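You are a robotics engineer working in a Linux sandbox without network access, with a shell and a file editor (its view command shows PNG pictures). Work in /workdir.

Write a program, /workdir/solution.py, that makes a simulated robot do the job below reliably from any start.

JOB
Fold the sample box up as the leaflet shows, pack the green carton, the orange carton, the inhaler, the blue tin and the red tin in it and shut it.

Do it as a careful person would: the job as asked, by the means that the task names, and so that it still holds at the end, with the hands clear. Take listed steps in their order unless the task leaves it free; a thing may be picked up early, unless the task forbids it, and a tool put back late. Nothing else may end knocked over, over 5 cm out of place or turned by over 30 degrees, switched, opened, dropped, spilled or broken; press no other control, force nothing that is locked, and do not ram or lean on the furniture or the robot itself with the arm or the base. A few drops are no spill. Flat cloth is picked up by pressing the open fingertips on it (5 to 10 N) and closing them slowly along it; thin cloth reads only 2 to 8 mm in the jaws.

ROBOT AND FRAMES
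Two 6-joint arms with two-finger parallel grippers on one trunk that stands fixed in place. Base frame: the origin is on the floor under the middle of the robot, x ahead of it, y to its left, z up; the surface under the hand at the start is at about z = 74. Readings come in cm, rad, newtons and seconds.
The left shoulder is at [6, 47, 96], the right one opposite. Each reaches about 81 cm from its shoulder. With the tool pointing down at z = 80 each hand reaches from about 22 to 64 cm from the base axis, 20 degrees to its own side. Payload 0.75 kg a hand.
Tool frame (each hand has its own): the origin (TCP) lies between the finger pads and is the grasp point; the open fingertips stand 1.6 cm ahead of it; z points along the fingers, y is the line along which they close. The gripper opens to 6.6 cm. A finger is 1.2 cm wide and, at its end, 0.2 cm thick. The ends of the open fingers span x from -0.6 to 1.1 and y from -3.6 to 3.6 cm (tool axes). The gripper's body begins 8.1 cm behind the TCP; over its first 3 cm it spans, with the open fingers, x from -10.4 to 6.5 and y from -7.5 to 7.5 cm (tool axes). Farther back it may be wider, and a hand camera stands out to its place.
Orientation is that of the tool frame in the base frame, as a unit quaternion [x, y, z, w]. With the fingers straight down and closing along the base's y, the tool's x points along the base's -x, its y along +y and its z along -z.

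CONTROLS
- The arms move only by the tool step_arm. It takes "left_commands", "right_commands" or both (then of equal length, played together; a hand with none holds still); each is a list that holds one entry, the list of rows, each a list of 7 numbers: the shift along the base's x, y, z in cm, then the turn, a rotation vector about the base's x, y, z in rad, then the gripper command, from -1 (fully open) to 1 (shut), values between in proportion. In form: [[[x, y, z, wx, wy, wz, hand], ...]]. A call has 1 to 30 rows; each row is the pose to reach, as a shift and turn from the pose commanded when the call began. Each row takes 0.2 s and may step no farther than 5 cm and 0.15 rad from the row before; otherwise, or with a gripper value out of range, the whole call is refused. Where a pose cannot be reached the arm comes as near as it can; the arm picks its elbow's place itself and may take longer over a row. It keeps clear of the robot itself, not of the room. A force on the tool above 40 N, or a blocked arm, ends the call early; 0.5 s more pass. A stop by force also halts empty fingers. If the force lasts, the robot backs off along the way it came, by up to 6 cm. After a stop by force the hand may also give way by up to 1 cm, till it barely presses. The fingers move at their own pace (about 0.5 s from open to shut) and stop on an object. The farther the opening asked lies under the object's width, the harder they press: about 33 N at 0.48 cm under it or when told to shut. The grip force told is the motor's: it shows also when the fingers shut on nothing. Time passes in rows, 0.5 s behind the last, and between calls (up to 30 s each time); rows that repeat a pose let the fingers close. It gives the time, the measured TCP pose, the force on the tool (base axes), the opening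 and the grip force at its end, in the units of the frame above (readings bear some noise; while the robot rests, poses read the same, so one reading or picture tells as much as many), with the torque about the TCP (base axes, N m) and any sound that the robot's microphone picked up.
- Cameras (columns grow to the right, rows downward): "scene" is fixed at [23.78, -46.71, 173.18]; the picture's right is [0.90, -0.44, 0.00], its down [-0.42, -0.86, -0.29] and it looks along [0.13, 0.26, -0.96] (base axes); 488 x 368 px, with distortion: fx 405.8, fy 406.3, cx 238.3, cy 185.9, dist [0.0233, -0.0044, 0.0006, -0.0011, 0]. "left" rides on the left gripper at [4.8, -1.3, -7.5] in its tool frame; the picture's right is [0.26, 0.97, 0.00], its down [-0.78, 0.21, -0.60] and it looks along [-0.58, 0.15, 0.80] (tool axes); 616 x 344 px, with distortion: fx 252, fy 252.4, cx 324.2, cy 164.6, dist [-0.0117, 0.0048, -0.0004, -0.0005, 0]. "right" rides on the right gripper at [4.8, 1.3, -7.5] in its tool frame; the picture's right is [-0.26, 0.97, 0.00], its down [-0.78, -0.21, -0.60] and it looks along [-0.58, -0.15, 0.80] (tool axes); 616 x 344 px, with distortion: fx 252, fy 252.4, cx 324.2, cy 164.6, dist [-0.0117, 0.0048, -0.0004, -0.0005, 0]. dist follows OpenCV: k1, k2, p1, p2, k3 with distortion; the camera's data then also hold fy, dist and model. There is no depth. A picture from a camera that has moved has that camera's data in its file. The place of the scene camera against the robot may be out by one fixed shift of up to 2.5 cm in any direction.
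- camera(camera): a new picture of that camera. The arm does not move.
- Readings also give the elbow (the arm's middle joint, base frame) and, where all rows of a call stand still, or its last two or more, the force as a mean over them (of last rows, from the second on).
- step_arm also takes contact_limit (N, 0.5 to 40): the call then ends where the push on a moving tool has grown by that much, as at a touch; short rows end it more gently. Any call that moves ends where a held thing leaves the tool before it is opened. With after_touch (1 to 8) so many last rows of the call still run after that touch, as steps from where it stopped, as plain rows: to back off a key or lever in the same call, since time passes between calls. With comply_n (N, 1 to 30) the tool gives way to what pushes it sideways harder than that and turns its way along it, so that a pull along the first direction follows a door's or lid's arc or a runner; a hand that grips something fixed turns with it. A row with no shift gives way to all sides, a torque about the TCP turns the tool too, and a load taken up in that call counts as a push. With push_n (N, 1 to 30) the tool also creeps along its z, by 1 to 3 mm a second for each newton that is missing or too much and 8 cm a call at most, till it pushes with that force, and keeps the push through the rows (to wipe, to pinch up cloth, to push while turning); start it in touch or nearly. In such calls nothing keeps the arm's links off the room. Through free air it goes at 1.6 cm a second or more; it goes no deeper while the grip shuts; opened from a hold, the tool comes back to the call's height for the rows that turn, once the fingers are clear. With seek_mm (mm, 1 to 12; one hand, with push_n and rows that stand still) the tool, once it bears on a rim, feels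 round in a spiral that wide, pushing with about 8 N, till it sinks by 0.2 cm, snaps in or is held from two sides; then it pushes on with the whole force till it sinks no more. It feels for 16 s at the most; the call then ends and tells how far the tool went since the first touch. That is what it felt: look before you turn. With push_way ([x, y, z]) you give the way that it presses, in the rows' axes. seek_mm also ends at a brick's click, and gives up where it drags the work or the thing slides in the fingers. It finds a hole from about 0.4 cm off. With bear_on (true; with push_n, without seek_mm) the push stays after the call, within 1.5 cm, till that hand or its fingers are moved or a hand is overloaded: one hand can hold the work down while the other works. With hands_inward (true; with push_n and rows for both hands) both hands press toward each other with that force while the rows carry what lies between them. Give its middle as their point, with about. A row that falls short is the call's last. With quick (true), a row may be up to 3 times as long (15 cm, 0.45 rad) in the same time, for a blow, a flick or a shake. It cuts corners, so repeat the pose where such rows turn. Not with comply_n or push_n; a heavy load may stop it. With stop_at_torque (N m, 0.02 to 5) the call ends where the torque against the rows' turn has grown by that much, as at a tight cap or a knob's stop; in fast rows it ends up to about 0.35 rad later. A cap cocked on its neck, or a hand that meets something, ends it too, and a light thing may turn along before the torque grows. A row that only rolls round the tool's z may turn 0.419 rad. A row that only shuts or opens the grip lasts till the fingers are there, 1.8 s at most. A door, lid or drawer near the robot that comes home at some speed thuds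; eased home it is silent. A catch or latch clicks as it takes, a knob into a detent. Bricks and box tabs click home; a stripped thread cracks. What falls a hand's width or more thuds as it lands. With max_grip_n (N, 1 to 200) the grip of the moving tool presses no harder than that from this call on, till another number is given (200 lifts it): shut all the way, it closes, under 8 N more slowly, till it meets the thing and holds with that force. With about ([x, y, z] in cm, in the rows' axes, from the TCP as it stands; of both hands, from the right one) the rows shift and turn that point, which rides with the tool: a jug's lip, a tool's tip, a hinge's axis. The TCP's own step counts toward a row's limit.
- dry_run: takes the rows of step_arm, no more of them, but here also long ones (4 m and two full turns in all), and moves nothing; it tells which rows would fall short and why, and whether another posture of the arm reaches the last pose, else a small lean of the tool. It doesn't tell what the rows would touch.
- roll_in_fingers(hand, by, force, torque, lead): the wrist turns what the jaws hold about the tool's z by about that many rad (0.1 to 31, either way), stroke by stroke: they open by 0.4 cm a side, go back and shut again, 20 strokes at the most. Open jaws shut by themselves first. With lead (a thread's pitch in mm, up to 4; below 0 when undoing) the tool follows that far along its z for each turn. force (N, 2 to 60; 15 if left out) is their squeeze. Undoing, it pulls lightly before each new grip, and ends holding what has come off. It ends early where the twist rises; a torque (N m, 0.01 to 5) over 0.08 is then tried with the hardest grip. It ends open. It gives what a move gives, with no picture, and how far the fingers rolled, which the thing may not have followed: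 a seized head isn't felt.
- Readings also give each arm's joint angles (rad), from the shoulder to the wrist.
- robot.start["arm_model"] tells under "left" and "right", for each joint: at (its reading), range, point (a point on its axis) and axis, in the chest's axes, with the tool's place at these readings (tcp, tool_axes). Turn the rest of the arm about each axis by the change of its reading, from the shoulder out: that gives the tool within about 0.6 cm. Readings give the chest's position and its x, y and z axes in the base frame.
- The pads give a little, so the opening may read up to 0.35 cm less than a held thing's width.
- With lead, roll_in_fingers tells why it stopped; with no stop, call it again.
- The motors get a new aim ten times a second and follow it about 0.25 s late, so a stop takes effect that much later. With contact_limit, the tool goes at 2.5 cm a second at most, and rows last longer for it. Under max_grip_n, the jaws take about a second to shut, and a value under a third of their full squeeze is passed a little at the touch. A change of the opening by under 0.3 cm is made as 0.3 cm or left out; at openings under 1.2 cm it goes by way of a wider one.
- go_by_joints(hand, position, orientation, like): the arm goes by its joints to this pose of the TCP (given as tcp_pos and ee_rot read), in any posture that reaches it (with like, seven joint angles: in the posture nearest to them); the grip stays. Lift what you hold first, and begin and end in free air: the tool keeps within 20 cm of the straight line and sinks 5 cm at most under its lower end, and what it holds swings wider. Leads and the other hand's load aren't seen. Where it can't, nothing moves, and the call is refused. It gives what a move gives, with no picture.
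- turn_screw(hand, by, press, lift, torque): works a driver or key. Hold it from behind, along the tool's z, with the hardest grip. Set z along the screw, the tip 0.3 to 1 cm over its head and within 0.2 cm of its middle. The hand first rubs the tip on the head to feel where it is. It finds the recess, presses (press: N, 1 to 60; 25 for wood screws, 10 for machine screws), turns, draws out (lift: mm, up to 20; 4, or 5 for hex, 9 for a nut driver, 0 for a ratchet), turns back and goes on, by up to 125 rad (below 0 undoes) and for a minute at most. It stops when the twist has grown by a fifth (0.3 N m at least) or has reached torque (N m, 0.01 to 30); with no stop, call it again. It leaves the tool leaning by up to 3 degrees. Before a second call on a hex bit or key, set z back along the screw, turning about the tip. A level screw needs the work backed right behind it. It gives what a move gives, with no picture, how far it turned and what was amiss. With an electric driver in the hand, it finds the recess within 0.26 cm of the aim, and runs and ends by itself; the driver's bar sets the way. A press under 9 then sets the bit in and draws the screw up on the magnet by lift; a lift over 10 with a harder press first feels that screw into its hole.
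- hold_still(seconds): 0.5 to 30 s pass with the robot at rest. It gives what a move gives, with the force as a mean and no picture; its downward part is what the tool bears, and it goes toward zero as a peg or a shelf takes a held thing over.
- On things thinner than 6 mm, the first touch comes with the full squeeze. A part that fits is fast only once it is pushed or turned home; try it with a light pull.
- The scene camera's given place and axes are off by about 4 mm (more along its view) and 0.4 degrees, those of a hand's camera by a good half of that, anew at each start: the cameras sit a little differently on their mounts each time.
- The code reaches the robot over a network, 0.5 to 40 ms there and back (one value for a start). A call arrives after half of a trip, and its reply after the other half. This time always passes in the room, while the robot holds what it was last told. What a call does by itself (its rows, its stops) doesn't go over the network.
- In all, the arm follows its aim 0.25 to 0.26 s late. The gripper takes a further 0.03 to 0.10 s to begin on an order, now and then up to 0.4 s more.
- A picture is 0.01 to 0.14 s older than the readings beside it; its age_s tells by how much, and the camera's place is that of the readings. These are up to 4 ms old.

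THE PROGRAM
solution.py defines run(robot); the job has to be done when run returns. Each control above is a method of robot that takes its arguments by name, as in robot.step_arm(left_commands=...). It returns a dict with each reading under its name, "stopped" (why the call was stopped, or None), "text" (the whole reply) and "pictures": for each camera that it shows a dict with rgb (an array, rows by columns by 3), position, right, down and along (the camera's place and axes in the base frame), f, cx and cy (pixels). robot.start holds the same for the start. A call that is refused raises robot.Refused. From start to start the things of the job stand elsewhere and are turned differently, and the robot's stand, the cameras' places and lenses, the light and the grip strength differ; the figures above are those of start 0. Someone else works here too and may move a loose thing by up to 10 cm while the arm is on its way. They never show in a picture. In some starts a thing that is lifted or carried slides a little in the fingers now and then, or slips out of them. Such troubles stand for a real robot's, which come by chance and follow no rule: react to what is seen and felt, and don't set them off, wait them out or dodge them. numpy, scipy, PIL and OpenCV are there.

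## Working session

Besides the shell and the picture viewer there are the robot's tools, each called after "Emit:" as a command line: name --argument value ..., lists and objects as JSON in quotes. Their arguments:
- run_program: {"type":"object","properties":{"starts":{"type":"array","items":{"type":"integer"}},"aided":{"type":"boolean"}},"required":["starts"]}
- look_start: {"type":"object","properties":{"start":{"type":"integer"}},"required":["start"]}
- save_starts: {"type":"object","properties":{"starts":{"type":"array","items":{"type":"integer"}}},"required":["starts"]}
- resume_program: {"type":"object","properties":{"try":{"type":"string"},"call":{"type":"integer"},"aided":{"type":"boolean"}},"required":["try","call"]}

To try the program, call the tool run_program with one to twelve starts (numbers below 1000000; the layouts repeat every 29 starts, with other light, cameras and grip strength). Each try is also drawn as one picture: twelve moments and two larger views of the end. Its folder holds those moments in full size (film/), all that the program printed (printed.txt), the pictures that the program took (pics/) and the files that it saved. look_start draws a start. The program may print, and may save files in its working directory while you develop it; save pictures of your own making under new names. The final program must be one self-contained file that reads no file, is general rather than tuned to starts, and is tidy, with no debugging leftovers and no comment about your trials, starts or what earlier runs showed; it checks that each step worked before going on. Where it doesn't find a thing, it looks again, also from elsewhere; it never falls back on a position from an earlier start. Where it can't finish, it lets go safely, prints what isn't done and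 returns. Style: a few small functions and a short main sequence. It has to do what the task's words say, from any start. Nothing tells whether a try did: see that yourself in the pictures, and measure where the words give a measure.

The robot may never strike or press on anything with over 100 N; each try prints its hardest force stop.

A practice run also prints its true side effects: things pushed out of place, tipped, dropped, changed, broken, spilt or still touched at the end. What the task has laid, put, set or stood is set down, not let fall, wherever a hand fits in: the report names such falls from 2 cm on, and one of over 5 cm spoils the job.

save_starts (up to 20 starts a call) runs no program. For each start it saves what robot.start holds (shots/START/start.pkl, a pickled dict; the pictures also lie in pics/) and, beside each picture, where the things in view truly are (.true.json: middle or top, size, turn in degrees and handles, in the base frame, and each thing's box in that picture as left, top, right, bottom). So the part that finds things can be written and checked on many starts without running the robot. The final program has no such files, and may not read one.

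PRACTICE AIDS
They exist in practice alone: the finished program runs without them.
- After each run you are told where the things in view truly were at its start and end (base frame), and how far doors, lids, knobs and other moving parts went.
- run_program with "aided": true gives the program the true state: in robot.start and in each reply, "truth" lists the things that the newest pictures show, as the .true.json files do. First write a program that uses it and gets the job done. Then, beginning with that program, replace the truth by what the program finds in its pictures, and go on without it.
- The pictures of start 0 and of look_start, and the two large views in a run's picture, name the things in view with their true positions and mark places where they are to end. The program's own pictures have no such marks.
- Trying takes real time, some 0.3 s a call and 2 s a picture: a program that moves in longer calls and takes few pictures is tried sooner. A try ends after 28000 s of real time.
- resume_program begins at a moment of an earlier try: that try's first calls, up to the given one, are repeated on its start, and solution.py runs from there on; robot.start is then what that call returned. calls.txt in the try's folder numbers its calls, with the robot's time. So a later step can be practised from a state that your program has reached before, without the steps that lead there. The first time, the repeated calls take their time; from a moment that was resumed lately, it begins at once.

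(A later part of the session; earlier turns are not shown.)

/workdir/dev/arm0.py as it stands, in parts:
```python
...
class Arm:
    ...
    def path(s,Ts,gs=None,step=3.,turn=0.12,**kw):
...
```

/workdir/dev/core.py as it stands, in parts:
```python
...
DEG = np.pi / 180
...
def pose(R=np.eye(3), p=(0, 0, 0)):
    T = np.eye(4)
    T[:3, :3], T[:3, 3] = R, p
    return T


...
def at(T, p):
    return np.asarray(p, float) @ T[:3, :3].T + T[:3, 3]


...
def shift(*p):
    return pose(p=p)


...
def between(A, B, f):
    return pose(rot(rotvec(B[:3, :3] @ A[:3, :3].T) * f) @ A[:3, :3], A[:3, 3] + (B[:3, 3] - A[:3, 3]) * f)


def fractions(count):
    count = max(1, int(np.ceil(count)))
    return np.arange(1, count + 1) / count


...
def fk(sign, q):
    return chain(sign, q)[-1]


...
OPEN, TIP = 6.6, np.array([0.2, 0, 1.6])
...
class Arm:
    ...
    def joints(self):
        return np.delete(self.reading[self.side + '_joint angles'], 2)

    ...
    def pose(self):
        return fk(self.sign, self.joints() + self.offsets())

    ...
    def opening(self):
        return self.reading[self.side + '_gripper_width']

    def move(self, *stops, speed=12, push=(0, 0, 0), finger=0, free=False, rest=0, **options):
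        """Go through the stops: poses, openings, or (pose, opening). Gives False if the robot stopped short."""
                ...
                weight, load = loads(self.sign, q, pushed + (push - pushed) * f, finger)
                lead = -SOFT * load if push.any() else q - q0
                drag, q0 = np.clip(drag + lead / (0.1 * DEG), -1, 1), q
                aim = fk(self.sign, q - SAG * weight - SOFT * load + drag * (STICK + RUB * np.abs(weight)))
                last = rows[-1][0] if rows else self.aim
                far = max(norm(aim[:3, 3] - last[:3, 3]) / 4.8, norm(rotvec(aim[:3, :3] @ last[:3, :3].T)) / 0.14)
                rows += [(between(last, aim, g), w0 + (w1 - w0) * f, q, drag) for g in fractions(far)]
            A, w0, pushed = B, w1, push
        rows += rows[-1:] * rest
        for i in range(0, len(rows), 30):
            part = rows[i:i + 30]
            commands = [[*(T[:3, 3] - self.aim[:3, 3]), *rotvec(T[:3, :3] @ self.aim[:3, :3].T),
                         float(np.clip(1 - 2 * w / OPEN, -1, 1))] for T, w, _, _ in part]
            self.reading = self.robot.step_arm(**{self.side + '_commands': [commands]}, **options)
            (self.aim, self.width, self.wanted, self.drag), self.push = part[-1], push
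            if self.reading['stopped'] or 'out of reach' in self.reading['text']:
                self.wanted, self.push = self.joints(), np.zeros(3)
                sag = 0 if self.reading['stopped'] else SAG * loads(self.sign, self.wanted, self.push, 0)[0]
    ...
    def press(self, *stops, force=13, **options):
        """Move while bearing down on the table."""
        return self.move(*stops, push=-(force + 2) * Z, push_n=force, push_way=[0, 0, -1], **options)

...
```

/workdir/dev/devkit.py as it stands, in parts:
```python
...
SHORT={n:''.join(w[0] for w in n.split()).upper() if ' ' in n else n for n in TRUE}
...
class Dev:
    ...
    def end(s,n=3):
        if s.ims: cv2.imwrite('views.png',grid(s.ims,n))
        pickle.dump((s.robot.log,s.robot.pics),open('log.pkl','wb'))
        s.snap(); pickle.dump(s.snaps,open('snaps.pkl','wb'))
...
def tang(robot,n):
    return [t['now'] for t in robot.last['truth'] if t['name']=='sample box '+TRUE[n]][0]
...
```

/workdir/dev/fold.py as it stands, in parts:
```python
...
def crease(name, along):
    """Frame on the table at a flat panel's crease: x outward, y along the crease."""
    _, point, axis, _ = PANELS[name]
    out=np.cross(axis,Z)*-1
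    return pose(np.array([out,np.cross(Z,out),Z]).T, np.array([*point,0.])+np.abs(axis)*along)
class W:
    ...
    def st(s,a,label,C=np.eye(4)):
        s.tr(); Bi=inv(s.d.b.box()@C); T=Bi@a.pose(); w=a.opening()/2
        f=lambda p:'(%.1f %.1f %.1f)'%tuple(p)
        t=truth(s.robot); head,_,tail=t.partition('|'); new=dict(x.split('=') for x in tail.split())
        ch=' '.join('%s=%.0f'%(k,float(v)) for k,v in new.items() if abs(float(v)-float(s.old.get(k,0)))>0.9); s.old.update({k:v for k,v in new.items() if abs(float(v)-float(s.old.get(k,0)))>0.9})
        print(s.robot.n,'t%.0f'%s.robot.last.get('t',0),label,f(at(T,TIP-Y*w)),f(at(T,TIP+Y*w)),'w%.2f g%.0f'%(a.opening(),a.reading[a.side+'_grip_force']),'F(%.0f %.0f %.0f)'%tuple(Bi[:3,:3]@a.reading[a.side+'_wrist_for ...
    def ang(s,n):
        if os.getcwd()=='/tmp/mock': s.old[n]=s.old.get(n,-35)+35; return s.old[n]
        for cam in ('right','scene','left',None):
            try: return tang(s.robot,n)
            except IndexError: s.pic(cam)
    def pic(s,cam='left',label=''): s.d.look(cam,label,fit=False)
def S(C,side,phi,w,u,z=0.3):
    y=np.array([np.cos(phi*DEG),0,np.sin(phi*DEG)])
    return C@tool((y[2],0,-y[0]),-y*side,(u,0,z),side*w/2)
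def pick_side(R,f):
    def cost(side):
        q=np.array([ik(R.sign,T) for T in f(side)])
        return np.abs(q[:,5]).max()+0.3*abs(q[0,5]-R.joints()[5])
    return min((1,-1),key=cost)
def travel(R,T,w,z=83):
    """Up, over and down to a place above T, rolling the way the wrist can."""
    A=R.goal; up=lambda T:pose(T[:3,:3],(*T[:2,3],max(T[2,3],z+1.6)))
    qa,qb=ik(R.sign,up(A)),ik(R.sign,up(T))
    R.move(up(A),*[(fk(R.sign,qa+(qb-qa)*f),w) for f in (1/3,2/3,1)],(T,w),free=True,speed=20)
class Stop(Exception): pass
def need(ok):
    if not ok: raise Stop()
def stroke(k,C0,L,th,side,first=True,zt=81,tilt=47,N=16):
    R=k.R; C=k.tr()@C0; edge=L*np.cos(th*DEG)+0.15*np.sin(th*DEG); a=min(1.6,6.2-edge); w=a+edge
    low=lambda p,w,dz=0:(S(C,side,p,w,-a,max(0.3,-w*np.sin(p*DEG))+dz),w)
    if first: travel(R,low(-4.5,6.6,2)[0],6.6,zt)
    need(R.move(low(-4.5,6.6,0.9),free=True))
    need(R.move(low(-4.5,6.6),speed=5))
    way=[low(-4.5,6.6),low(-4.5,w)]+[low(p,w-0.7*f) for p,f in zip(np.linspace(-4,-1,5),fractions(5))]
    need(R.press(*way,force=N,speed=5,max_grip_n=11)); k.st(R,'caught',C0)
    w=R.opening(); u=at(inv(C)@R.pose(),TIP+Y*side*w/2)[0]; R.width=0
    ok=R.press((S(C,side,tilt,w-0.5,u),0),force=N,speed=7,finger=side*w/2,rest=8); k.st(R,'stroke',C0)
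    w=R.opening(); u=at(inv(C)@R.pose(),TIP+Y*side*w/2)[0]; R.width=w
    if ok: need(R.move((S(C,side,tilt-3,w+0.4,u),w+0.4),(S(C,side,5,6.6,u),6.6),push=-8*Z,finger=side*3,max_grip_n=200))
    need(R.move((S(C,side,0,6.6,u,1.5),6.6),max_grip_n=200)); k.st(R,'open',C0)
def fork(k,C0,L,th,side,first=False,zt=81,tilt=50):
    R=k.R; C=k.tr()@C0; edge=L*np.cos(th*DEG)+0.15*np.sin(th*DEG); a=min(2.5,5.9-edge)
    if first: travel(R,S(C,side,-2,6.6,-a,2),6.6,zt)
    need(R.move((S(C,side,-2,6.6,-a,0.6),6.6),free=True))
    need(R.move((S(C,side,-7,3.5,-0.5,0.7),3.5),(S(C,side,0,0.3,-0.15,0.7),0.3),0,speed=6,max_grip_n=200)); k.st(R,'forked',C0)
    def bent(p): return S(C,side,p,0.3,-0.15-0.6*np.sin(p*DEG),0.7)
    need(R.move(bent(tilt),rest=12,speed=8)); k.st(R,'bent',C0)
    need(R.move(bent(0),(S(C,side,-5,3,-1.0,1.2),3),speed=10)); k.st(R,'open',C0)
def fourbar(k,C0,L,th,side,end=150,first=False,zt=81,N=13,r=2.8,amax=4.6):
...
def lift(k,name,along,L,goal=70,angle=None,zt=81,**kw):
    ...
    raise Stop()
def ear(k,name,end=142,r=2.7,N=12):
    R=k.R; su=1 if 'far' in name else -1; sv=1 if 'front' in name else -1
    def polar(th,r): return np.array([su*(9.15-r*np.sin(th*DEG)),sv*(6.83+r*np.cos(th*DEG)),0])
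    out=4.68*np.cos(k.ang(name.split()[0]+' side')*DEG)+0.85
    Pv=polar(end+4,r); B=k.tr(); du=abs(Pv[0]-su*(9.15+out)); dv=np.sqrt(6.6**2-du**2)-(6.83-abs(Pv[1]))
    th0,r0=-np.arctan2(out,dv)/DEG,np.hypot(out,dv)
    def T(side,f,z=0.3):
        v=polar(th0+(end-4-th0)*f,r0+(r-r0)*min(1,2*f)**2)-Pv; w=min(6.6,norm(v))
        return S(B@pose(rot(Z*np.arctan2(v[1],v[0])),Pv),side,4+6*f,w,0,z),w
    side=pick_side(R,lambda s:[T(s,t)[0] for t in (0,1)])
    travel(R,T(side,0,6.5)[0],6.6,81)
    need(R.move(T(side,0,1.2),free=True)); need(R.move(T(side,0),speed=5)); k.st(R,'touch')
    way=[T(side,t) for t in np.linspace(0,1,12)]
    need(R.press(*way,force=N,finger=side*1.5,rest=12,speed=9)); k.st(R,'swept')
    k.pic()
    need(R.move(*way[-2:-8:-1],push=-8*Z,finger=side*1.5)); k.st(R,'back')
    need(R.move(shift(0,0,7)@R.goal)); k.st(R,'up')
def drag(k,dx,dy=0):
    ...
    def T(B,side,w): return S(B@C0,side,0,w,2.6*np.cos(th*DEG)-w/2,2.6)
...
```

```bash
cd /workdir; python - <<'EOF'
s=open('dev/fold.py').read()
s=s.replace("""        for cam in ('right','scene','left',None):
            try: return tang(s.robot,n)
            except IndexError: s.pic(cam)
""","""        for cam in ('right','scene','left',None):
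            try: return tang(s.robot,n)
            except IndexError:
                if cam: s.pic(cam)
        print('unseen',n); return float(s.old.get(SHORT[n],0))
""")
s=s.replace("return np.abs(q[:,5]).max()+0.3*abs(q[0,5]-R.joints()[5])","return 10*(np.abs(q[:,5]).max()>2.85 or np.ptp(q[:,5])>3.5)+0.5*np.abs(q[:,5]).max()+0.3*abs(q[0,5]-R.joints()[5])")
open('dev/fold.py','w').write(s)
EOF
cat > solution.py <<'EOF'
import sys; sys.path.insert(0,'/workdir/dev')
from fold import *
def run(robot):
    k=W(robot,'044_start5')
    try:
        lift(k,'near side',0,4.87); k.pic()
        for n in ('near front ear','far front ear','far back ear','near back ear'): ear(k,n)
        k.pic()
    except Stop: print('STOP')
    finally: k.d.end()
EOF
python dev/mock.py 044_start5 62 | tail; tail -1 /tmp/mock/log.txt; tail -8 runs/044_start5/calls.txt | cut -c1-100
```

```text
86 t151 up (-5.7 7.8 9.4) (-7.3 5.1 8.9) w3.16 g0 F(2 2 -6) [39.4, -14.9, 74.2] 0  
118 101.5 s dry_run
119 101.5 s dry_run
120 103.4 s step_arm
121 104.5 s step_arm
122 106.5 s step_arm
123 106.5 s camera
124 106.5 s camera
125 106.5 s camera/workdir/dev/fold.py:88: RuntimeWarning: invalid value encountered in sqrt
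  Pv=polar(end+4,r); B=k.tr(); du=abs(Pv[0]-su*(9.15+out)); dv=np.sqrt(6.6**2-du**2)-(6.83-abs(Pv[1]))
numpy/linalg/_linalg.py:2431: RuntimeWarning: invalid value encountered in det
  r = _umath_linalg.det(a, signature=signature)
Traceback (most recent call last):
  File "/workdir/dev/mock.py", line 33, in <module>
    runpy.run_path('/workdir/solution.py')['run'](m); print('mock ok; calls',m.n,'t',round(m.r['t']),file=out)
    ~~~~~~~~~~~~~~~~~~~~~~~~~~~~~~~~~~~~~~~~~~~~~^^^
  File "/workdir/solution.py", line 7, in run
    for n in ('near front ear','far front ear','far back ear','near back ear'): ear(k,n)
                                                                                ~~~^^^^^
  File "/workdir/dev/fold.py", line 94, in ear
    travel(R,T(side,0,6.5)[0],6.6,81)
    ~~~~~~^^^^^^^^^^^^^^^^^^^^^^^^^^^
  File "/workdir/dev/fold.py", line 38, in travel
    R.move(up(A),*[(fk(R.sign,qa+(qb-qa)*f),w) for f in (1/3,2/3,1)],(T,w),free=True,speed=20)
    ~~~~~~^^^^^^^^^^^^^^^^^^^^^^^^^^^^^^^^^^^^^^^^^^^^^^^^^^^^^^^^^^^^^^^^^^^^^^^^^^^^^^^^^^^^
  File "/workdir/dev/core.py", line 400, in move
    d, r = B[:3, 3] - A[:3, 3], rotvec(B[:3, :3] @ A[:3, :3].T)
                                ~~~~~~^^^^^^^^^^^^^^^^^^^^^^^^^
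  File "/workdir/dev/core.py", line 18, in rotvec
    return Rotation.from_matrix(R).as_rotvec()
           ~~~~~~~~~~~~~~~~~~~~^^^
  File "scipy/spatial/transform/_rotation.pyx", line 1159, in scipy.spatial.transform._rotation.Rotation.from_matrix
numpy.linalg.LinAlgError: SVD did not converge
```

```bash
cd /workdir; sed -i "s/out=4.68\*np.cos(k.ang(name.split()\[0\]+' side')\*DEG)+0.85/out=4.68*np.cos(max(65,k.ang(name.split()[0]+' side'))*DEG)+0.85/" dev/fold.py; sed -i "s/k=W(robot,'044_start5')/k=W(robot,'044_start5'); k.robot.n=122/" solution.py; python dev/mock.py 044_start5 62 | tail -5
```

```text
mock ok; calls 110 t 199
```

Emit:
resume_program --try "044_start5" --call 122 --aided true

```text
start 5: the program ran to its end; ended at 117 s after 9 calls; force stops 1, the hardest at 56 N; side effects: none; picture: runs/045_start5/film.png
truly, at the start (base frame, cm): sample box middle [37.1, -15.0, 74.1], turned -174.0 degrees; green carton middle [53.1, 24.6, 75.8], turned -61.0 degrees; sample box inside top [37.1, -15.2, 74.3], turned -174.0 degrees; orange carton middle [47.3, 21.4, 75.8], turned -61.0 degrees; inhaler middle [41.5, 17.7, 75.8], turned -61.0 degrees; blue tin middle [33.6, 18.1, 75.8], turned -61.0 degrees; red tin middle [37.1, 11.6, 75.8], turned -61.0 degrees; sample box front wall middle [36.0, -5.5, 74.1], turned to -0.0 degrees (shut 90.0, open 0.0); sample box wall top middle [35.7, -2.7, 74.1], turned to -0.0 degrees (shut 90.0, open 0.0); sample box inner wall middle [35.4, 0.0, 74.1], turned to 0.0 degrees (shut 90.0, open 0.0); sample box right front ear middle [24.5, -6.6, 74.1], turned to -0.0 degrees (shut 90.0, open 0.0); sample box right side middle [25.5, -16.3, 74.1], turned to 0.0 degrees (shut 90.0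, open 0.0); sample box left front ear middle [47.5, -4.1, 74.1], turned to -0.0 degrees (shut 90.0, open 0.0); sample box left side middle [48.6, -13.8, 74.1], turned to 0.0 degrees (shut 90.0, open 0.0); sample box back wall middle [38.2, -24.6, 74.1], turned to -0.0 degrees (shut 90.0, open 0.0); sample box right back ear middle [26.6, -25.8, 74.1], turned to 0.0 degrees (shut 90.0, open 0.0)
truly, at the end (base frame, cm): sample box middle [38.7, -14.9, 74.1], turned -179.0 degrees; green carton middle [53.1, 24.6, 75.8], turned -61.0 degrees; sample box inside top [38.7, -15.0, 74.3], turned -179.0 degrees; orange carton middle [47.3, 21.4, 75.8], turned -61.0 degrees; inhaler middle [41.5, 17.7, 75.8], turned -61.0 degrees; blue tin middle [33.6, 18.1, 75.8], turned -61.0 degrees; red tin middle [37.1, 11.6, 75.8], turned -61.0 degrees; sample box right side middle [27.1, -15.0, 74.2], turned to 0.0 degrees (shut 90.0, open 0.0); sample box right front ear middle [27.1, -5.2, 74.2], turned to 0.4 degrees (shut 90.0, open 0.0); sample box right back ear middle [27.2, -24.5, 74.2], turned to 0.8 degrees (shut 90.0, open 0.0); sample box inner wall middle [38.6, 0.3, 74.2], turned to 0.0 degrees (shut 90.0, open 0.0); sample board middle [43.6, 19.4, 74.4], turned -61.0 degrees; sample box wall top middle [38.6, -2.5, 74.2], turned to 0.0 degrees (shut 90.0, open 0.0); sample box front wall middle [38.7, -5.2, 74.2], turned to 0.2 degrees (shut 90.0, open 0.0); sample box back wall middle [38.8, -24.5, 74.2], turned to 0.0 degrees (shut 90.0, open 0.0); sample box left front ear middle [48.5, -5.0, 76.5], turned to -0.7 degrees (shut 90.0, open 0.0)
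truly, parts that move: sample box front wall turns from 90 (shut) to 0 (open) degrees: -0 at the start, -0 to 0.2 on the way, 0.2 at the end; sample box wall top turns from 90 (shut) to 0 (open) degrees: -0 at the start, -0 to -0 on the way, 0 at the end; sample box inner wall turns from 90 (shut) to 0 (open) degrees: 0 at the start, 0 to 0 on the way, 0 at the end; sample box right front ear turns from 90 (shut) to 0 (open) degrees: -0 at the start, -0 to 0.4 on the way, 0.4 at the end; sample box right side turns from 90 (shut) to 0 (open) degrees: 0 at the start, 0 to 0.1 on the way, 0 at the end; sample box left front ear turns from 90 (shut) to 0 (open) degrees: -0 at the start, -0.7 to -0 on the way, -0.7 at the end; sample box left side turns from 90 (shut) to 0 (open) degrees: 0 at the start, 0 to 90.5 on the way, 74.6 at the end; sample box back wall turns from 90 (shut) to 0 (open) degrees: -0 at the start, -0 to 0.1 on the way, 0 at the end
```

```bash
cd /workdir; d=$(ls -d runs/* | tail -1); echo $d; cat $d/log.txt
```

```text
runs/045_start5
resumed at 62
unseen near side
129 t112 caught (-0.7 -0.1 0.3) (4.9 -0.1 0.2) w5.62 g0 F(7 6 20) [39.4, -14.9, 74.1] 0  
130 t116 stroke (0.2 0.1 0.3) (0.2 0.1 0.3) w0.00 g8 F(9 11 22) [38.4, -15.4, 74.2] 0  
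  ! 131 stopped in row 3 (right hand): the force on the tool passed its limit at 56 N (t []
STOP
```

```bash
cd /workdir; python - <<'EOF'
s=open('dev/core.py').read()
s=s.replace("""        rows += rows[-1:] * rest
""","""        rows += rows[-1:] * max(rest, rows[-1][1] != (rows[-2][1] if rows[1:] else self.width))
        rows = [(T, w, q, drag) for (T, _, q, drag), w in zip(rows, [self.width] + [row[1] for row in rows])]
""")
open('dev/core.py','w').write(s)
s=open('dev/fold.py').read()
i,j=s.index('def stroke('),s.index('def fork(')
s=s[:i]+'''def stroke(k,C0,L,th,side,first=True,zt=81,tilt=47,N=15):
    R=k.R; C=k.tr()@C0; edge=L*np.cos(th*DEG)+0.15*np.sin(th*DEG)
    def low(p,w,u,dz=0): return S(C,side,p,w,u,max(0.3,-w*np.sin(p*DEG))+dz),w
    def pivot(): return at(inv(C)@R.pose(),TIP+Y*side*R.opening()/2)[0]
    u=edge+0.5-6.6
    if first: travel(R,low(-4.5,6.6,u,2)[0],6.6,zt)
    need(R.move(low(-4.5,6.6,u,0.8),free=True))
    need(R.press(*[low(-4.5,6.6,u)]*3,low(-4.5,6.6,u-0.5),low(-4.5,6.6,u-1.1),force=4,speed=4)); k.st(R,'edge',C0)
    u=pivot()
    need(R.press(low(-4.5,6.6,u),*[low(p,6.6-0.8*f,u+0.2*f) for p,f in zip(np.linspace(-4,-0.5,6),fractions(6))],force=N,speed=5,max_grip_n=11)); k.st(R,'caught',C0)
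    w=R.opening(); u=pivot(); R.width=0
    ok=R.press((S(C,side,tilt,w-0.8,u),0),force=N,speed=7,finger=side*w/2,rest=8); k.st(R,'stroke',C0)
    w=R.width=R.opening(); u=pivot()
    if ok and w>2: need(R.move((S(C,side,tilt-3,w+0.4,u),w+0.4),(S(C,side,5,6.6,u),6.6),push=-8*Z,finger=side*3,max_grip_n=200))
    else: need(R.move(shift(0,0,1.5)@R.pose()))
    need(R.move((S(C,side,0,6.6,u,1.8),6.6),max_grip_n=200,free=True)); k.st(R,'open',C0)
'''+s[j:]
open('dev/fold.py','w').write(s)
EOF
python dev/mock.py 044_start5 62 | tail -5
```

```text
Traceback (most recent call last):
  File "/workdir/dev/mock.py", line 33, in <module>
    runpy.run_path('/workdir/solution.py')['run'](m); print('mock ok; calls',m.n,'t',round(m.r['t']),file=out)
    ~~~~~~~~~~~~~~~~~~~~~~~~~~~~~~~~~~~~~~~~~~~~~^^^
  File "/workdir/solution.py", line 6, in run
    lift(k,'near side',0,4.87); k.pic()
    ~~~~^^^^^^^^^^^^^^^^^^^^^^
  File "/workdir/dev/fold.py", line 83, in lift
    if th<26: stroke(k,C0,L,th,side,n==0,zt)
              ~~~~~~^^^^^^^^^^^^^^^^^^^^^^^^
  File "/workdir/dev/fold.py", line 51, in stroke
    need(R.press(low(-4.5,6.6,u),*[low(p,6.6-0.8*f,u+0.2*f) for p,f in zip(np.linspace(-4,-0.5,6),fractions(6))],force=N,speed=5,max_grip_n=11)); k.st(R,'caught',C0)
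         ~~~~~~~^^^^^^^^^^^^^^^^^^^^^^^^^^^^^^^^^^^^^^^^^^^^^^^^^^^^^^^^^^^^^^^^^^^^^^^^^^^^^^^^^^^^^^^^^^^^^^^^^^^^^^^^^^^^^^^^^^^^^^^^^^^^^^^
  File "/workdir/dev/core.py", line 435, in press
    return self.move(*stops, push=-(force + 2) * Z, push_n=force, push_way=[0, 0, -1], **options)
           ~~~~~~~~~^^^^^^^^^^^^^^^^^^^^^^^^^^^^^^^^^^^^^^^^^^^^^^^^^^^^^^^^^^^^^^^^^^^^^^^^^^^^^
  File "/workdir/dev/core.py", line 412, in move
    rows += rows[-1:] * max(rest, rows[-1][1] != (rows[-2][1] if rows[1:] else self.width))
            ~~~~~~~~~~^~~~~~~~~~~~~~~~~~~~~~~~~~~~~~~~~~~~~~~~~~~~~~~~~~~~~~~~~~~~~~~~~~~~~
TypeError: can't multiply sequence by non-int of type 'numpy.bool'
```

Emit:
resume_program --try "044_start5" --call 122 --aided true

```text
start 5: the program crashed; ended at 111 s after 6 calls; force stops 0; side effects: ws box right side is still touched; picture: runs/046_start5/film.png
truly, at the start (base frame, cm): sample box middle [37.1, -15.0, 74.1], turned -174.0 degrees; green carton middle [53.1, 24.6, 75.8], turned -61.0 degrees; sample box inside top [37.1, -15.2, 74.3], turned -174.0 degrees; orange carton middle [47.3, 21.4, 75.8], turned -61.0 degrees; inhaler middle [41.5, 17.7, 75.8], turned -61.0 degrees; blue tin middle [33.6, 18.1, 75.8], turned -61.0 degrees; red tin middle [37.1, 11.6, 75.8], turned -61.0 degrees; sample box front wall middle [36.0, -5.5, 74.1], turned to -0.0 degrees (shut 90.0, open 0.0); sample box wall top middle [35.7, -2.7, 74.1], turned to -0.0 degrees (shut 90.0, open 0.0); sample box inner wall middle [35.4, 0.0, 74.1], turned to 0.0 degrees (shut 90.0, open 0.0); sample box right front ear middle [24.5, -6.6, 74.1], turned to -0.0 degrees (shut 90.0, open 0.0); sample box right side middle [25.5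, -16.3, 74.1], turned to 0.0 degrees (shut 90.0, open 0.0); sample box left front ear middle [47.5, -4.1, 74.1], turned to -0.0 degrees (shut 90.0, open 0.0); sample box left side middle [48.6, -13.8, 74.1], turned to 0.0 degrees (shut 90.0, open 0.0); sample box back wall middle [38.2, -24.6, 74.1], turned to -0.0 degrees (shut 90.0, open 0.0); sample box right back ear middle [26.6, -25.8, 74.1], turned to 0.0 degrees (shut 90.0, open 0.0)
truly, at the end (base frame, cm): sample box middle [39.4, -15.0, 74.2], turned 180.0 degrees; green carton middle [53.1, 24.6, 75.8], turned -61.0 degrees; sample box inside top [39.4, -15.1, 74.3], turned 180.0 degrees; orange carton middle [47.3, 21.4, 75.8], turned -61.0 degrees; inhaler middle [41.5, 17.7, 75.8], turned -61.0 degrees; blue tin middle [33.6, 18.1, 75.8], turned -61.0 degrees; red tin middle [37.1, 11.6, 75.8], turned -61.0 degrees; sample box right side middle [27.8, -14.9, 74.2], turned to 0.1 degrees (shut 90.0, open 0.0); sample box right back ear middle [27.7, -24.4, 74.2], turned to 0.2 degrees (shut 90.0, open 0.0); sample box right front ear middle [27.9, -5.1, 74.2], turned to 0.3 degrees (shut 90.0, open 0.0); sample box inner wall middle [39.5, 0.2, 74.2], turned to -0.0 degrees (shut 90.0, open 0.0); sample box wall top middle [39.5, -2.5, 74.2], turned to -0.0 degrees (shut 90.0, open 0.0); sample board middle [43.6, 19.4, 74.4], turned -61.0 degrees; sample box back wall middle [39.3, -24.6, 74.2], turned to -0.0 degrees (shut 90.0, open 0.0); sample box front wall middle [39.5, -5.3, 74.2], turned to 0.1 degrees (shut 90.0, open 0.0); sample box left front ear middle [49.3, -5.3, 76.5], turned to -0.7 degrees (shut 90.0, open 0.0)
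truly, parts that move: sample box front wall turns from 90 (shut) to 0 (open) degrees: -0 at the start, -0 to 0.1 on the way, 0.1 at the end; sample box wall top turns from 90 (shut) to 0 (open) degrees: -0 at the start, -0 to -0 on the way, -0 at the end; sample box inner wall turns from 90 (shut) to 0 (open) degrees: 0 at the start, 0 to 0 on the way, -0 at the end; sample box right front ear turns from 90 (shut) to 0 (open) degrees: -0 at the start, -0 to 0.3 on the way, 0.3 at the end; sample box right side turns from 90 (shut) to 0 (open) degrees: 0 at the start, 0 to 0.1 on the way, 0.1 at the end; sample box left front ear turns from 90 (shut) to 0 (open) degrees: -0 at the start, -0.7 to -0 on the way, -0.7 at the end; sample box left side turns from 90 (shut) to 0 (open) degrees: 0 at the start, 0 to 74.6 on the way, 74.6 at the end; sample box back wall turns from 90 (shut) to 0 (open) degrees: -0 at the start, -0 to -0 on the way, -0 at the end
Traceback (most recent call last):
  File "solution.py", line 6, in run
    lift(k,'near side',0,4.87); k.pic()
    ~~~~^^^^^^^^^^^^^^^^^^^^^^
  File "/workdir/dev/fold.py", line 83, in lift
    if th<26: stroke(k,C0,L,th,side,n==0,zt)
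              ~~~~~~^^^^^^^^^^^^^^^^^^^^^^^^
  File "/workdir/dev/fold.py", line 51, in stroke
    need(R.press(low(-4.5,6.6,u),*[low(p,6.6-0.8*f,u+0.2*f) for p,f in zip(np.linspace(-4,-0.5,6),fractions(6))],force=N,speed=5,max_grip_n=11)); k.st(R,'caught',C0)
         ~~~~~~~^^^^^^^^^^^^^^^^^^^^^^^^^^^^^^^^^^^^^^^^^^^^^^^^^^^^^^^^^^^^^^^^^^^^^^^^^^^^^^^^^^^^^^^^^^^^^^^^^^^^^^^^^^^^^^^^^^^^^^^^^^^^^^^
  File "/workdir/dev/core.py", line 435, in press
    return self.move(*stops, push=-(force + 2) * Z, push_n=force, push_way=[0, 0, -1], **options)
           ~~~~~~~~~^^^^^^^^^^^^^^^^^^^^^^^^^^^^^^^^^^^^^^^^^^^^^^^^^^^^^^^^^^^^^^^^^^^^^^^^^^^^^
  File "/workdir/dev/core.py", line 412, in move
    rows += rows[-1:] * max(rest, rows[-1][1] != (rows[-2][1] if rows[1:] else self.width))
            ~~~~~~~~~~^~~~~~~~~~~~~~~~~~~~~~~~~~~~~~~~~~~~~~~~~~~~~~~~~~~~~~~~~~~~~~~~~~~~~
TypeError: can't multiply sequence by non-int of type 'numpy.bool'
```

```bash
cd /workdir; d=$(ls -d runs/* | tail -1); echo $d; cat $d/log.txt
```

```text
runs/046_start5
resumed at 62
unseen near side
128 t112 edge (-1.9 0.5 0.6) (4.7 0.5 0.1) w6.60 g0 F(4 6 2) [39.4, -15.0, 74.2] 0  
```

```bash
cd /workdir; sed -i 's/max(rest, rows\[-1\]\[1\] != (rows\[-2\]\[1\] if rows\[1:\] else self.width))/max(rest, int(rows[-1][1] != (rows[-2][1] if rows[1:] else self.width)))/' dev/core.py; sed -i 's/low(-4.5,6.6,u-0.5),low(-4.5,6.6,u-1.1)/low(-4.5,6.6,u-0.7),low(-4.5,6.6,u-1.4)/' dev/fold.py; python dev/mock.py 044_start5 62 | tail -5
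```

```text
mock ok; calls 110 t 202
```

Emit:
resume_program --try "044_start5" --call 122 --aided true

```text
start 5: the program ran to its end; ended at 208 s after 57 calls; force stops 0; side effects: none; picture: runs/047_start5/film.png
truly, at the start (base frame, cm): sample box middle [37.1, -15.0, 74.1], turned -174.0 degrees; green carton middle [53.1, 24.6, 75.8], turned -61.0 degrees; sample box inside top [37.1, -15.2, 74.3], turned -174.0 degrees; orange carton middle [47.3, 21.4, 75.8], turned -61.0 degrees; inhaler middle [41.5, 17.7, 75.8], turned -61.0 degrees; blue tin middle [33.6, 18.1, 75.8], turned -61.0 degrees; red tin middle [37.1, 11.6, 75.8], turned -61.0 degrees; sample box front wall middle [36.0, -5.5, 74.1], turned to -0.0 degrees (shut 90.0, open 0.0); sample box wall top middle [35.7, -2.7, 74.1], turned to -0.0 degrees (shut 90.0, open 0.0); sample box inner wall middle [35.4, 0.0, 74.1], turned to 0.0 degrees (shut 90.0, open 0.0); sample box right front ear middle [24.5, -6.6, 74.1], turned to -0.0 degrees (shut 90.0, open 0.0); sample box right side middle [25.5, -16.3, 74.1], turned to 0.0 degrees (shut 90.0, open 0.0); sample box left front ear middle [47.5, -4.1, 74.1], turned to -0.0 degrees (shut 90.0, open 0.0); sample box left side middle [48.6, -13.8, 74.1], turned to 0.0 degrees (shut 90.0, open 0.0); sample box back wall middle [38.2, -24.6, 74.1], turned to -0.0 degrees (shut 90.0, open 0.0); sample box right back ear middle [26.6, -25.8, 74.1], turned to 0.0 degrees (shut 90.0, open 0.0)
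truly, at the end (base frame, cm): sample box middle [37.1, -17.8, 74.1], turned -169.0 degrees; green carton middle [53.1, 24.6, 75.8], turned -61.0 degrees; sample box inside top [37.1, -17.9, 74.3], turned -169.0 degrees; orange carton middle [47.3, 21.4, 75.8], turned -61.0 degrees; inhaler middle [41.5, 17.7, 75.8], turned -61.0 degrees; blue tin middle [33.6, 18.1, 75.8], turned -61.0 degrees; red tin middle [37.1, 11.6, 75.8], turned -61.0 degrees; sample box right back ear middle [30.9, -26.6, 77.5], turned to 76.7 degrees (shut 90.0, open 0.0); sample box right side middle [27.1, -19.8, 76.4], turned to 64.4 degrees (shut 90.0, open 0.0); sample box back wall middle [39.0, -27.2, 74.2], turned to 0.1 degrees (shut 90.0, open 0.0); sample board middle [43.6, 19.4, 74.4], turned -61.0 degrees; sample box right front ear middle [28.2, -12.0, 77.6], turned to 78.7 degrees (shut 90.0, open 0.0); sample box inner wall middle [34.1, -2.9, 74.2], turned to -0.0 degrees (shut 90.0, open 0.0); sample box right lid wing middle [30.5, -38.5, 74.2], turned to 0.1 degrees (shut 90.0, open 0.0); sample box left front ear middle [45.6, -8.2, 77.7], turned to 71.3 degrees (shut 90.0, open 0.0); sample box lid middle [40.8, -36.1, 74.2], turned to -0.2 degrees (shut 90.0, open 0.0)
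truly, parts that move: sample box front wall turns from 90 (shut) to 0 (open) degrees: -0 at the start, -0 to 0.8 on the way, 0.2 at the end; sample box wall top turns from 90 (shut) to 0 (open) degrees: -0 at the start, -0 to 0.2 on the way, 0.2 at the end; sample box inner wall turns from 90 (shut) to 0 (open) degrees: 0 at the start, 0 to 0 on the way, -0 at the end; sample box right front ear turns from 90 (shut) to 0 (open) degrees: -0 at the start, -2.7 to 141.6 on the way, 78.7 at the end; sample box right side turns from 90 (shut) to 0 (open) degrees: 0 at the start, 0 to 136.6 on the way, 64.4 at the end; sample box left front ear turns from 90 (shut) to 0 (open) degrees: -0 at the start, -1 to 129.8 on the way, 71.3 at the end; sample box left side turns from 90 (shut) to 0 (open) degrees: 0 at the start, 0 to 74.6 on the way, 24.5 at the end; sample box back wall turns from 90 (shut) to 0 (open) degrees: -0 at the start, -0.3 to 1.7 on the way, 0.1 at the end
```

```bash
cd /workdir; d=$(ls -d runs/* | tail -1); echo $d; cat $d/log.txt
```

```text
runs/047_start5
resumed at 62
unseen near side
128 t112 edge (-1.8 0.5 0.6) (4.8 0.5 0.1) w6.60 g0 F(3 5 2) [39.7, -15.0, 74.2] 0  
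129 t114 caught (-1.4 0.5 0.3) (4.7 0.5 0.3) w6.12 g8 F(5 9 19) [39.7, -15.0, 74.1] 0  NS=2
130 t117 stroke (0.1 0.7 1.2) (0.9 0.7 2.1) w1.16 g0 F(4 4 3) [39.5, -15.0, 74.1] 0  NS=20
132 t120 open (0.1 -0.2 2.8) (6.7 -0.2 2.8) w6.60 g0 F(-5 -8 -5) [39.5, -15.0, 74.1] 0  
134 t123 edge (-2.3 0.5 0.7) (4.2 0.4 0.2) w6.60 g0 F(4 5 2) [39.6, -15.0, 74.2] 0  
135 t126 caught (-2.0 0.6 0.3) (4.2 0.5 0.3) w6.19 g11 F(5 6 16) [39.6, -15.0, 74.1] 0  NS=22
136 t129 stroke (-0.3 0.4 0.6) (2.3 0.4 3.4) w3.80 g9 F(9 8 18) [40.1, -15.0, 74.1] -1  NS=78
138 t132 open (-0.4 -0.2 2.2) (6.2 -0.2 2.2) w6.60 g0 F(-5 -7 -5) [40.2, -15.0, 74.1] -1  NS=38
140 t135 forked (-0.3 -0.1 0.8) (-0.1 -0.1 0.8) w0.20 g27 F(4 5 3) [40.1, -14.9, 74.2] 0  NS=88
141 t140 bent (-0.7 -0.1 0.9) (-0.5 -0.1 1.0) w0.20 g28 F(8 5 4) [40.1, -15.1, 74.3] 0 tilt 1  NS=137 NFE=-3 NBE=-3
142 t142 open (-1.4 -0.1 1.2) (1.6 -0.0 0.9) w3.00 g0 F(-6 -7 -5) [39.8, -15.2, 74.2] -1  NS=76 NFE=-1 NBE=-1
146 t147 touch (-7.8 4.8 0.4) (-11.3 10.4 0.8) w6.60 g0 F(0 -0 7) [39.9, -15.3, 74.1] -1  NFE=2
148 t155 swept (-7.6 4.3 0.4) (-7.3 4.6 0.4) w0.47 g5 F(-0 -1 11) [39.7, -15.5, 74.2] -4  NS=65 NFE=142
150 t158 back (-7.6 4.6 0.3) (-7.1 8.9 0.8) w4.26 g0 F(-6 -5 12) [39.4, -15.8, 74.1] -2  NFE=80
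151 t159 up (-7.0 5.3 7.6) (-6.5 9.5 8.1) w4.26 g0 F(1 1 -5) [39.3, -15.9, 74.1] -2  FS=74
154 t163 touch (8.9 5.0 0.4) (12.9 10.2 0.8) w6.57 g1 F(-1 -0 4) [38.2, -16.7, 74.2] 2  FS=59 FFE=-1
156 t171 swept (8.4 5.2 0.3) (8.0 5.6 0.4) w0.55 g10 F(-5 -0 14) [39.2, -17.7, 74.2] 10  FFE=130
158 t174 back (8.4 5.1 0.3) (8.6 9.4 0.8) w4.32 g0 F(-4 -2 9) [39.2, -17.9, 74.1] 9  FFE=73
159 t176 up (8.9 5.4 7.9) (9.3 9.8 8.4) w4.37 g0 F(6 3 -5) [39.2, -18.0, 74.2] 9  
162 t180 touch (13.9 -9.8 0.9) (9.6 -4.8 0.5) w6.58 g0 F(3 1 4) [37.4, -18.1, 75.0] 8 tilt 6  back=2 FS=14 FW=1
164 t188 swept (9.2 -4.5 0.4) (9.3 -4.3 0.3) w0.20 g0 F(-6 -5 15) [37.2, -18.6, 74.1] 7  FS=5
166 t191 back (8.9 -9.1 0.8) (9.2 -4.7 0.3) w4.52 g0 F(11 3 7) [37.5, -18.2, 74.1] 8  
167 t192 up (9.2 -9.0 8.4) (9.5 -4.5 7.9) w4.54 g0 F(0 1 -5) [37.5, -18.2, 74.1] 8  FS=24
unseen near side
173 t196 touch (-12.1 -9.5 0.8) (-7.8 -4.6 0.4) w6.58 g0 F(0 1 4) [37.7, -18.1, 74.1] 9  
175 t204 swept (-7.3 -5.2 0.4) (-7.6 -4.9 0.3) w0.42 g3 F(4 0 15) [37.3, -18.1, 74.1] 12  back=0 NBE=137
177 t207 back (-7.7 -9.2 0.8) (-7.8 -4.7 0.3) w4.52 g0 F(2 2 12) [37.1, -17.8, 74.1] 11  FFE=71 NBE=77
178 t208 up (-7.4 -9.1 8.1) (-7.4 -4.5 7.6) w4.58 g0 F(-0 0 -6) [37.1, -17.8, 74.1] 11  
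```

View /workdir/runs/047_start5/views.png

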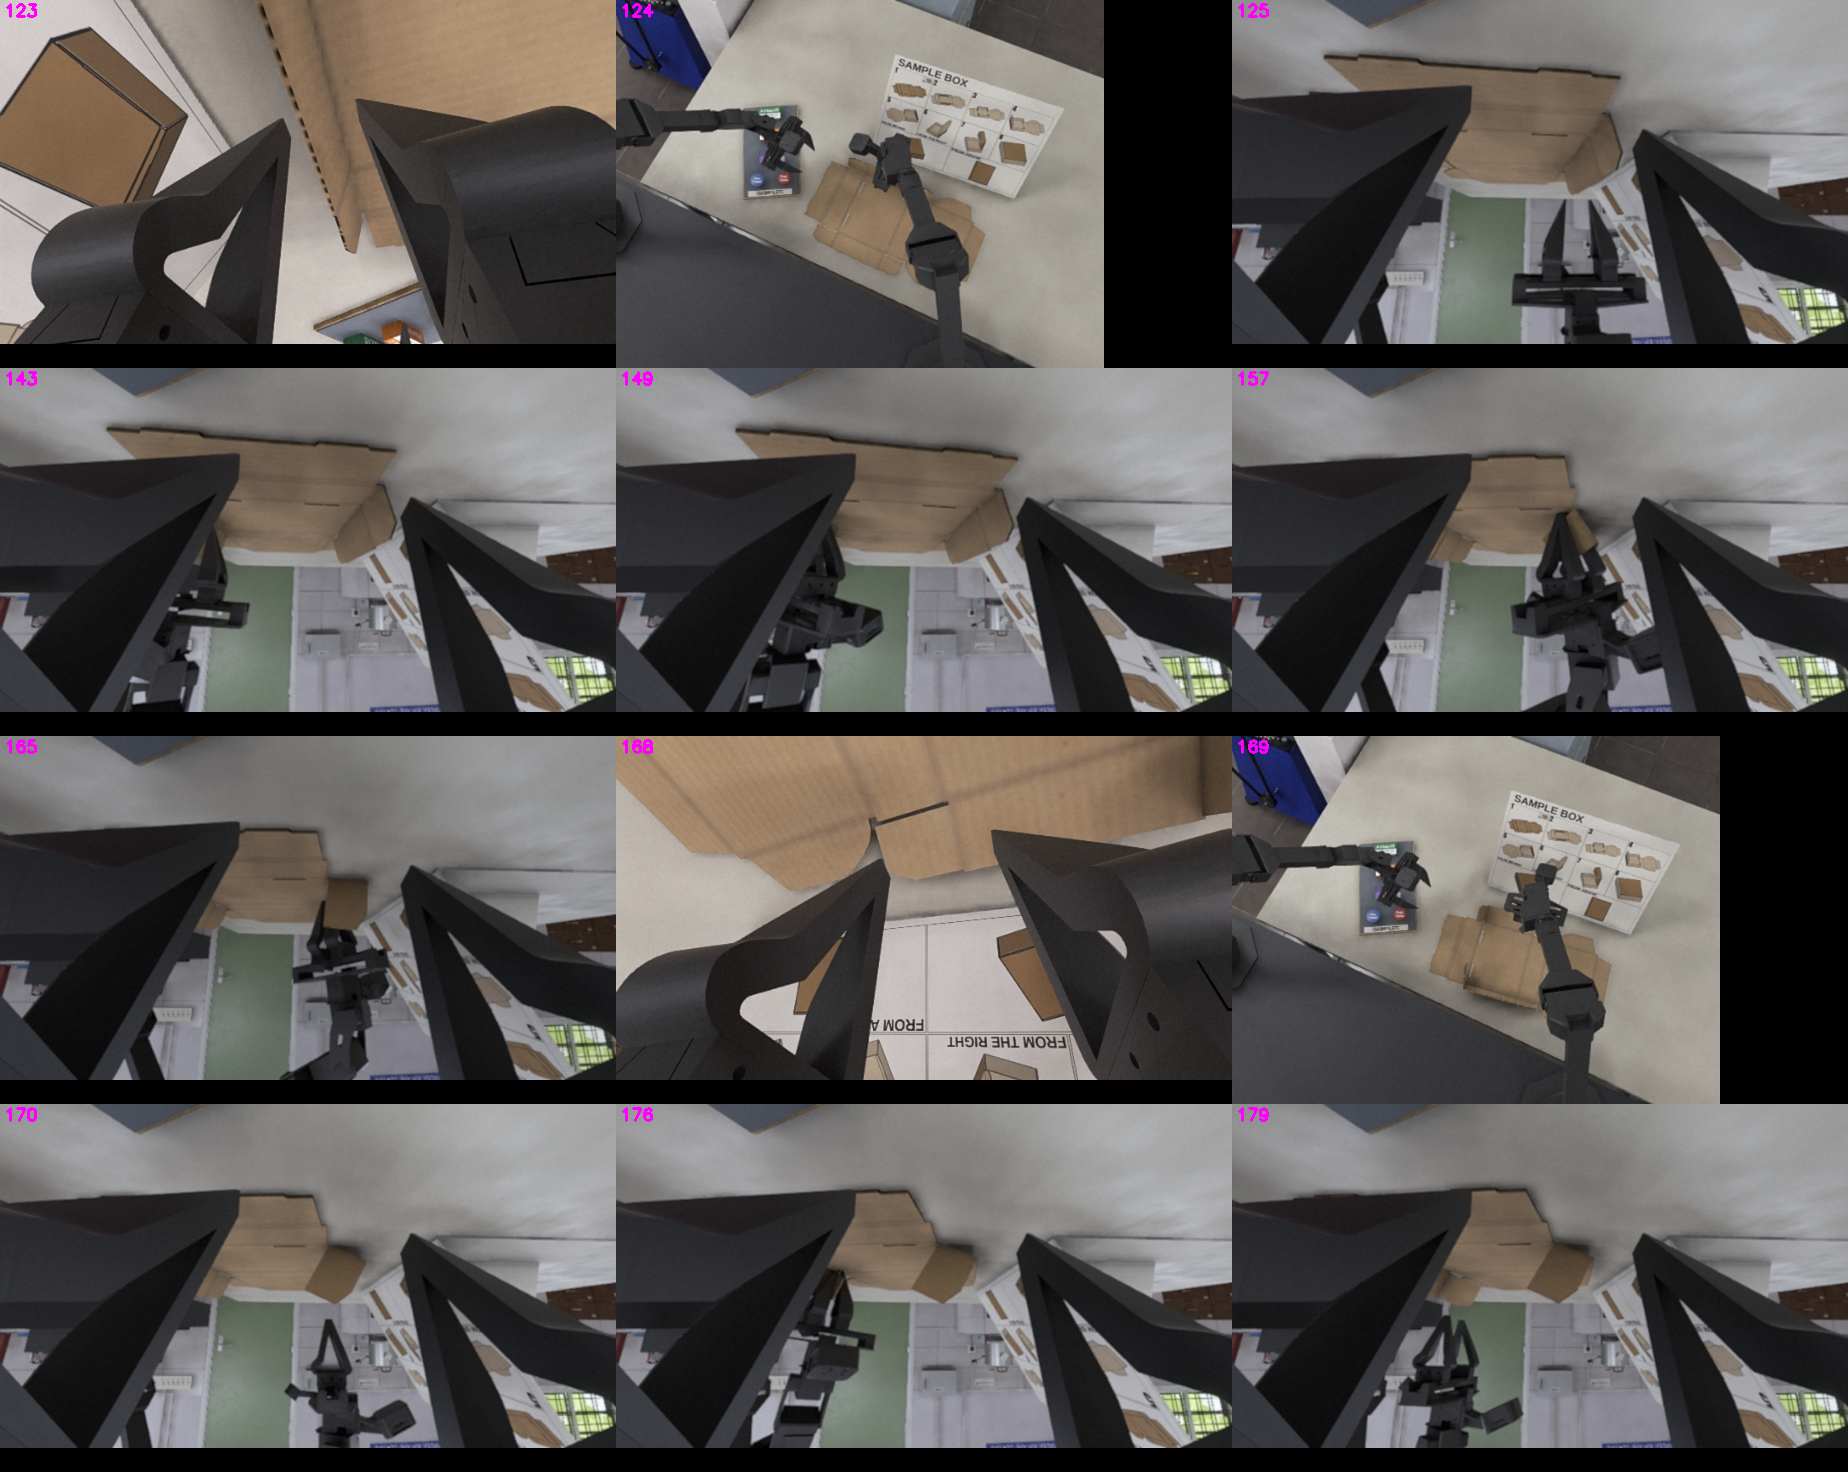

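```bash
cd /workdir; python - <<'EOF'
s=open('dev/fold.py').read()
s=s.replace("""    R.move(up(A),*[(fk(R.sign,qa+(qb-qa)*f),w) for f in (1/3,2/3,1)],(T,w),free=True,speed=20)""",
"""    way=[pose(fk(R.sign,qa+(qb-qa)*f)[:3,:3],between(up(A),up(T),f)[:3,3]) for f in (1/3,2/3,1)]
    need(R.move(up(A),*[(P,w) for P in way],(T,w),free=True,speed=20))""")
s=s.replace("def ear(k,name,end=142,r=2.7,N=12):","def ear(k,name,end=138,r=3.2,N=12):")
s=s.replace("side,4+6*f,w,0,z),w","side,4-8*max(0,f-0.8)*5,w,0,z),w")
s=s.replace("travel(R,T(side,0,6.5)[0],6.6,81)","travel(R,T(side,0,7)[0],6.6,82.5)")
s=s.replace("""    k.pic()
    need(R.move(*way[-2:-8:-1]""","""    need(R.move(*way[-2:-8:-1]""")
s+='''
def firm(k,name,L=4.87):
    R=k.R; C0=crease(name,0); th=k.ang(name); C=k.tr()@C0
    if th>69: return
    side=pick_side(R,lambda s:[S(C,s,0,3,0)])
    travel(R,S(C,side,0,5,L*np.cos(th*DEG)-3,5.5),5,82.5)
    need(R.move((S(C,side,0,5,-1.2,1),5),(S(C,side,0,0.3,-0.15,1),0.3),0,S(C,side,8,0.3,-0.3,1),rest=6)); k.st(R,'firm',C0)
    need(R.move((S(C,side,0,4,-1.5,1.5),4),shift(0,0,5)@S(C,side,0,4,-1.5,1.5))); k.st(R,'open',C0)
def vfold(k):
    R=k.R; C0=shift(0,0.34,0)@crease('top',0); ang=lambda:k.ang('top')+k.ang('inner')
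    side=pick_side(R,lambda s:[S(k.tr()@C0,s,p,6.6,0) for p in (0,45)])
    for n in range(6):
        th=ang()
        if th>80: return
        if th<30: stroke(k,C0,5.03,th,side,n==0,82.5)
        elif th<62: fork(k,C0,5.03,th,side,n==0,82.5,tilt=47)
        else: fourbar(k,C0,5.03,th,side,first=n==0,zt=82.5,end=152)
    raise Stop()
def fwall(k):
    R=k.R; C0=crease('front',0)
    side=pick_side(R,lambda s:[S(k.tr()@C0,s,p,6.6,0) for p in (0,45)])
    for n in range(4):
        th=k.ang('front')
        if th>40: return
        stroke(k,C0,5.55-0.55*min(1,th/30),th,side,n==0,82.5)
    raise Stop()
'''
open('dev/fold.py','w').write(s)
EOF
cat > solution.py <<'EOF'
import sys; sys.path.insert(0,'/workdir/dev')
from fold import *
def run(robot):
    k=W(robot,'047_start5')
    try:
        for n in ('near front ear','far front ear','far back ear','near back ear'):
            ear(k,n); k.pic(); firm(k,n.split()[0]+' side')
        vfold(k); k.pic('scene')
        fwall(k); k.pic('scene'); k.pic()
    except Stop: print('STOP')
    finally: k.d.end()
EOF
python dev/mock.py 047_start5 142 | tail -5; tail -1 /tmp/mock/log.txt
```

```text
206 t277 open (-3.9 -0.0 1.9) (2.7 -0.0 1.9) w6.60 g0 F(7 -6 -5) [39.8, -15.2, 74.2] -1  Traceback (most recent call last):
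  File "/workdir/dev/mock.py", line 33, in <module>
    runpy.run_path('/workdir/solution.py')['run'](m); print('mock ok; calls',m.n,'t',round(m.r['t']),file=out)
    ~~~~~~~~~~~~~~~~~~~~~~~~~~~~~~~~~~~~~~~~~~~~~^^^
  File "/workdir/solution.py", line 9, in run
    fwall(k); k.pic('scene'); k.pic()
    ~~~~~^^^
  File "/workdir/dev/fold.py", line 152, in fwall
    th=k.ang('front')
  File "/workdir/dev/fold.py", line 19, in ang
    if os.getcwd()=='/tmp/mock': s.old[n]=s.old.get(n,-35)+35; return s.old[n]
                                          ~~~~~~~~~~~~~~~~^~~
TypeError: can only concatenate str (not "int") to str
```

```bash
cd /workdir; sed -i "s/if os.getcwd()=='\/tmp\/mock': s.old\[n\]=s.old.get(n,-35)+35; return s.old\[n\]/if os.getcwd()=='\/tmp\/mock': s.old[n,]=s.old.get((n,),-18)+18*(1+(n not in('top','inner'))*(s.old.get((n,),-1)>=0)); return s.old[n,]/" dev/fold.py; python dev/mock.py 047_start5 142 | tail -5; tail -1 /tmp/mock/log.txt
```

```text
mock ok; calls 212 t 287
210 t287 open (-4.1 -0.0 1.9) (2.5 0.0 1.8) w6.60 g0 F(7 -6 -5) [39.8, -15.2, 74.2] -1  
```

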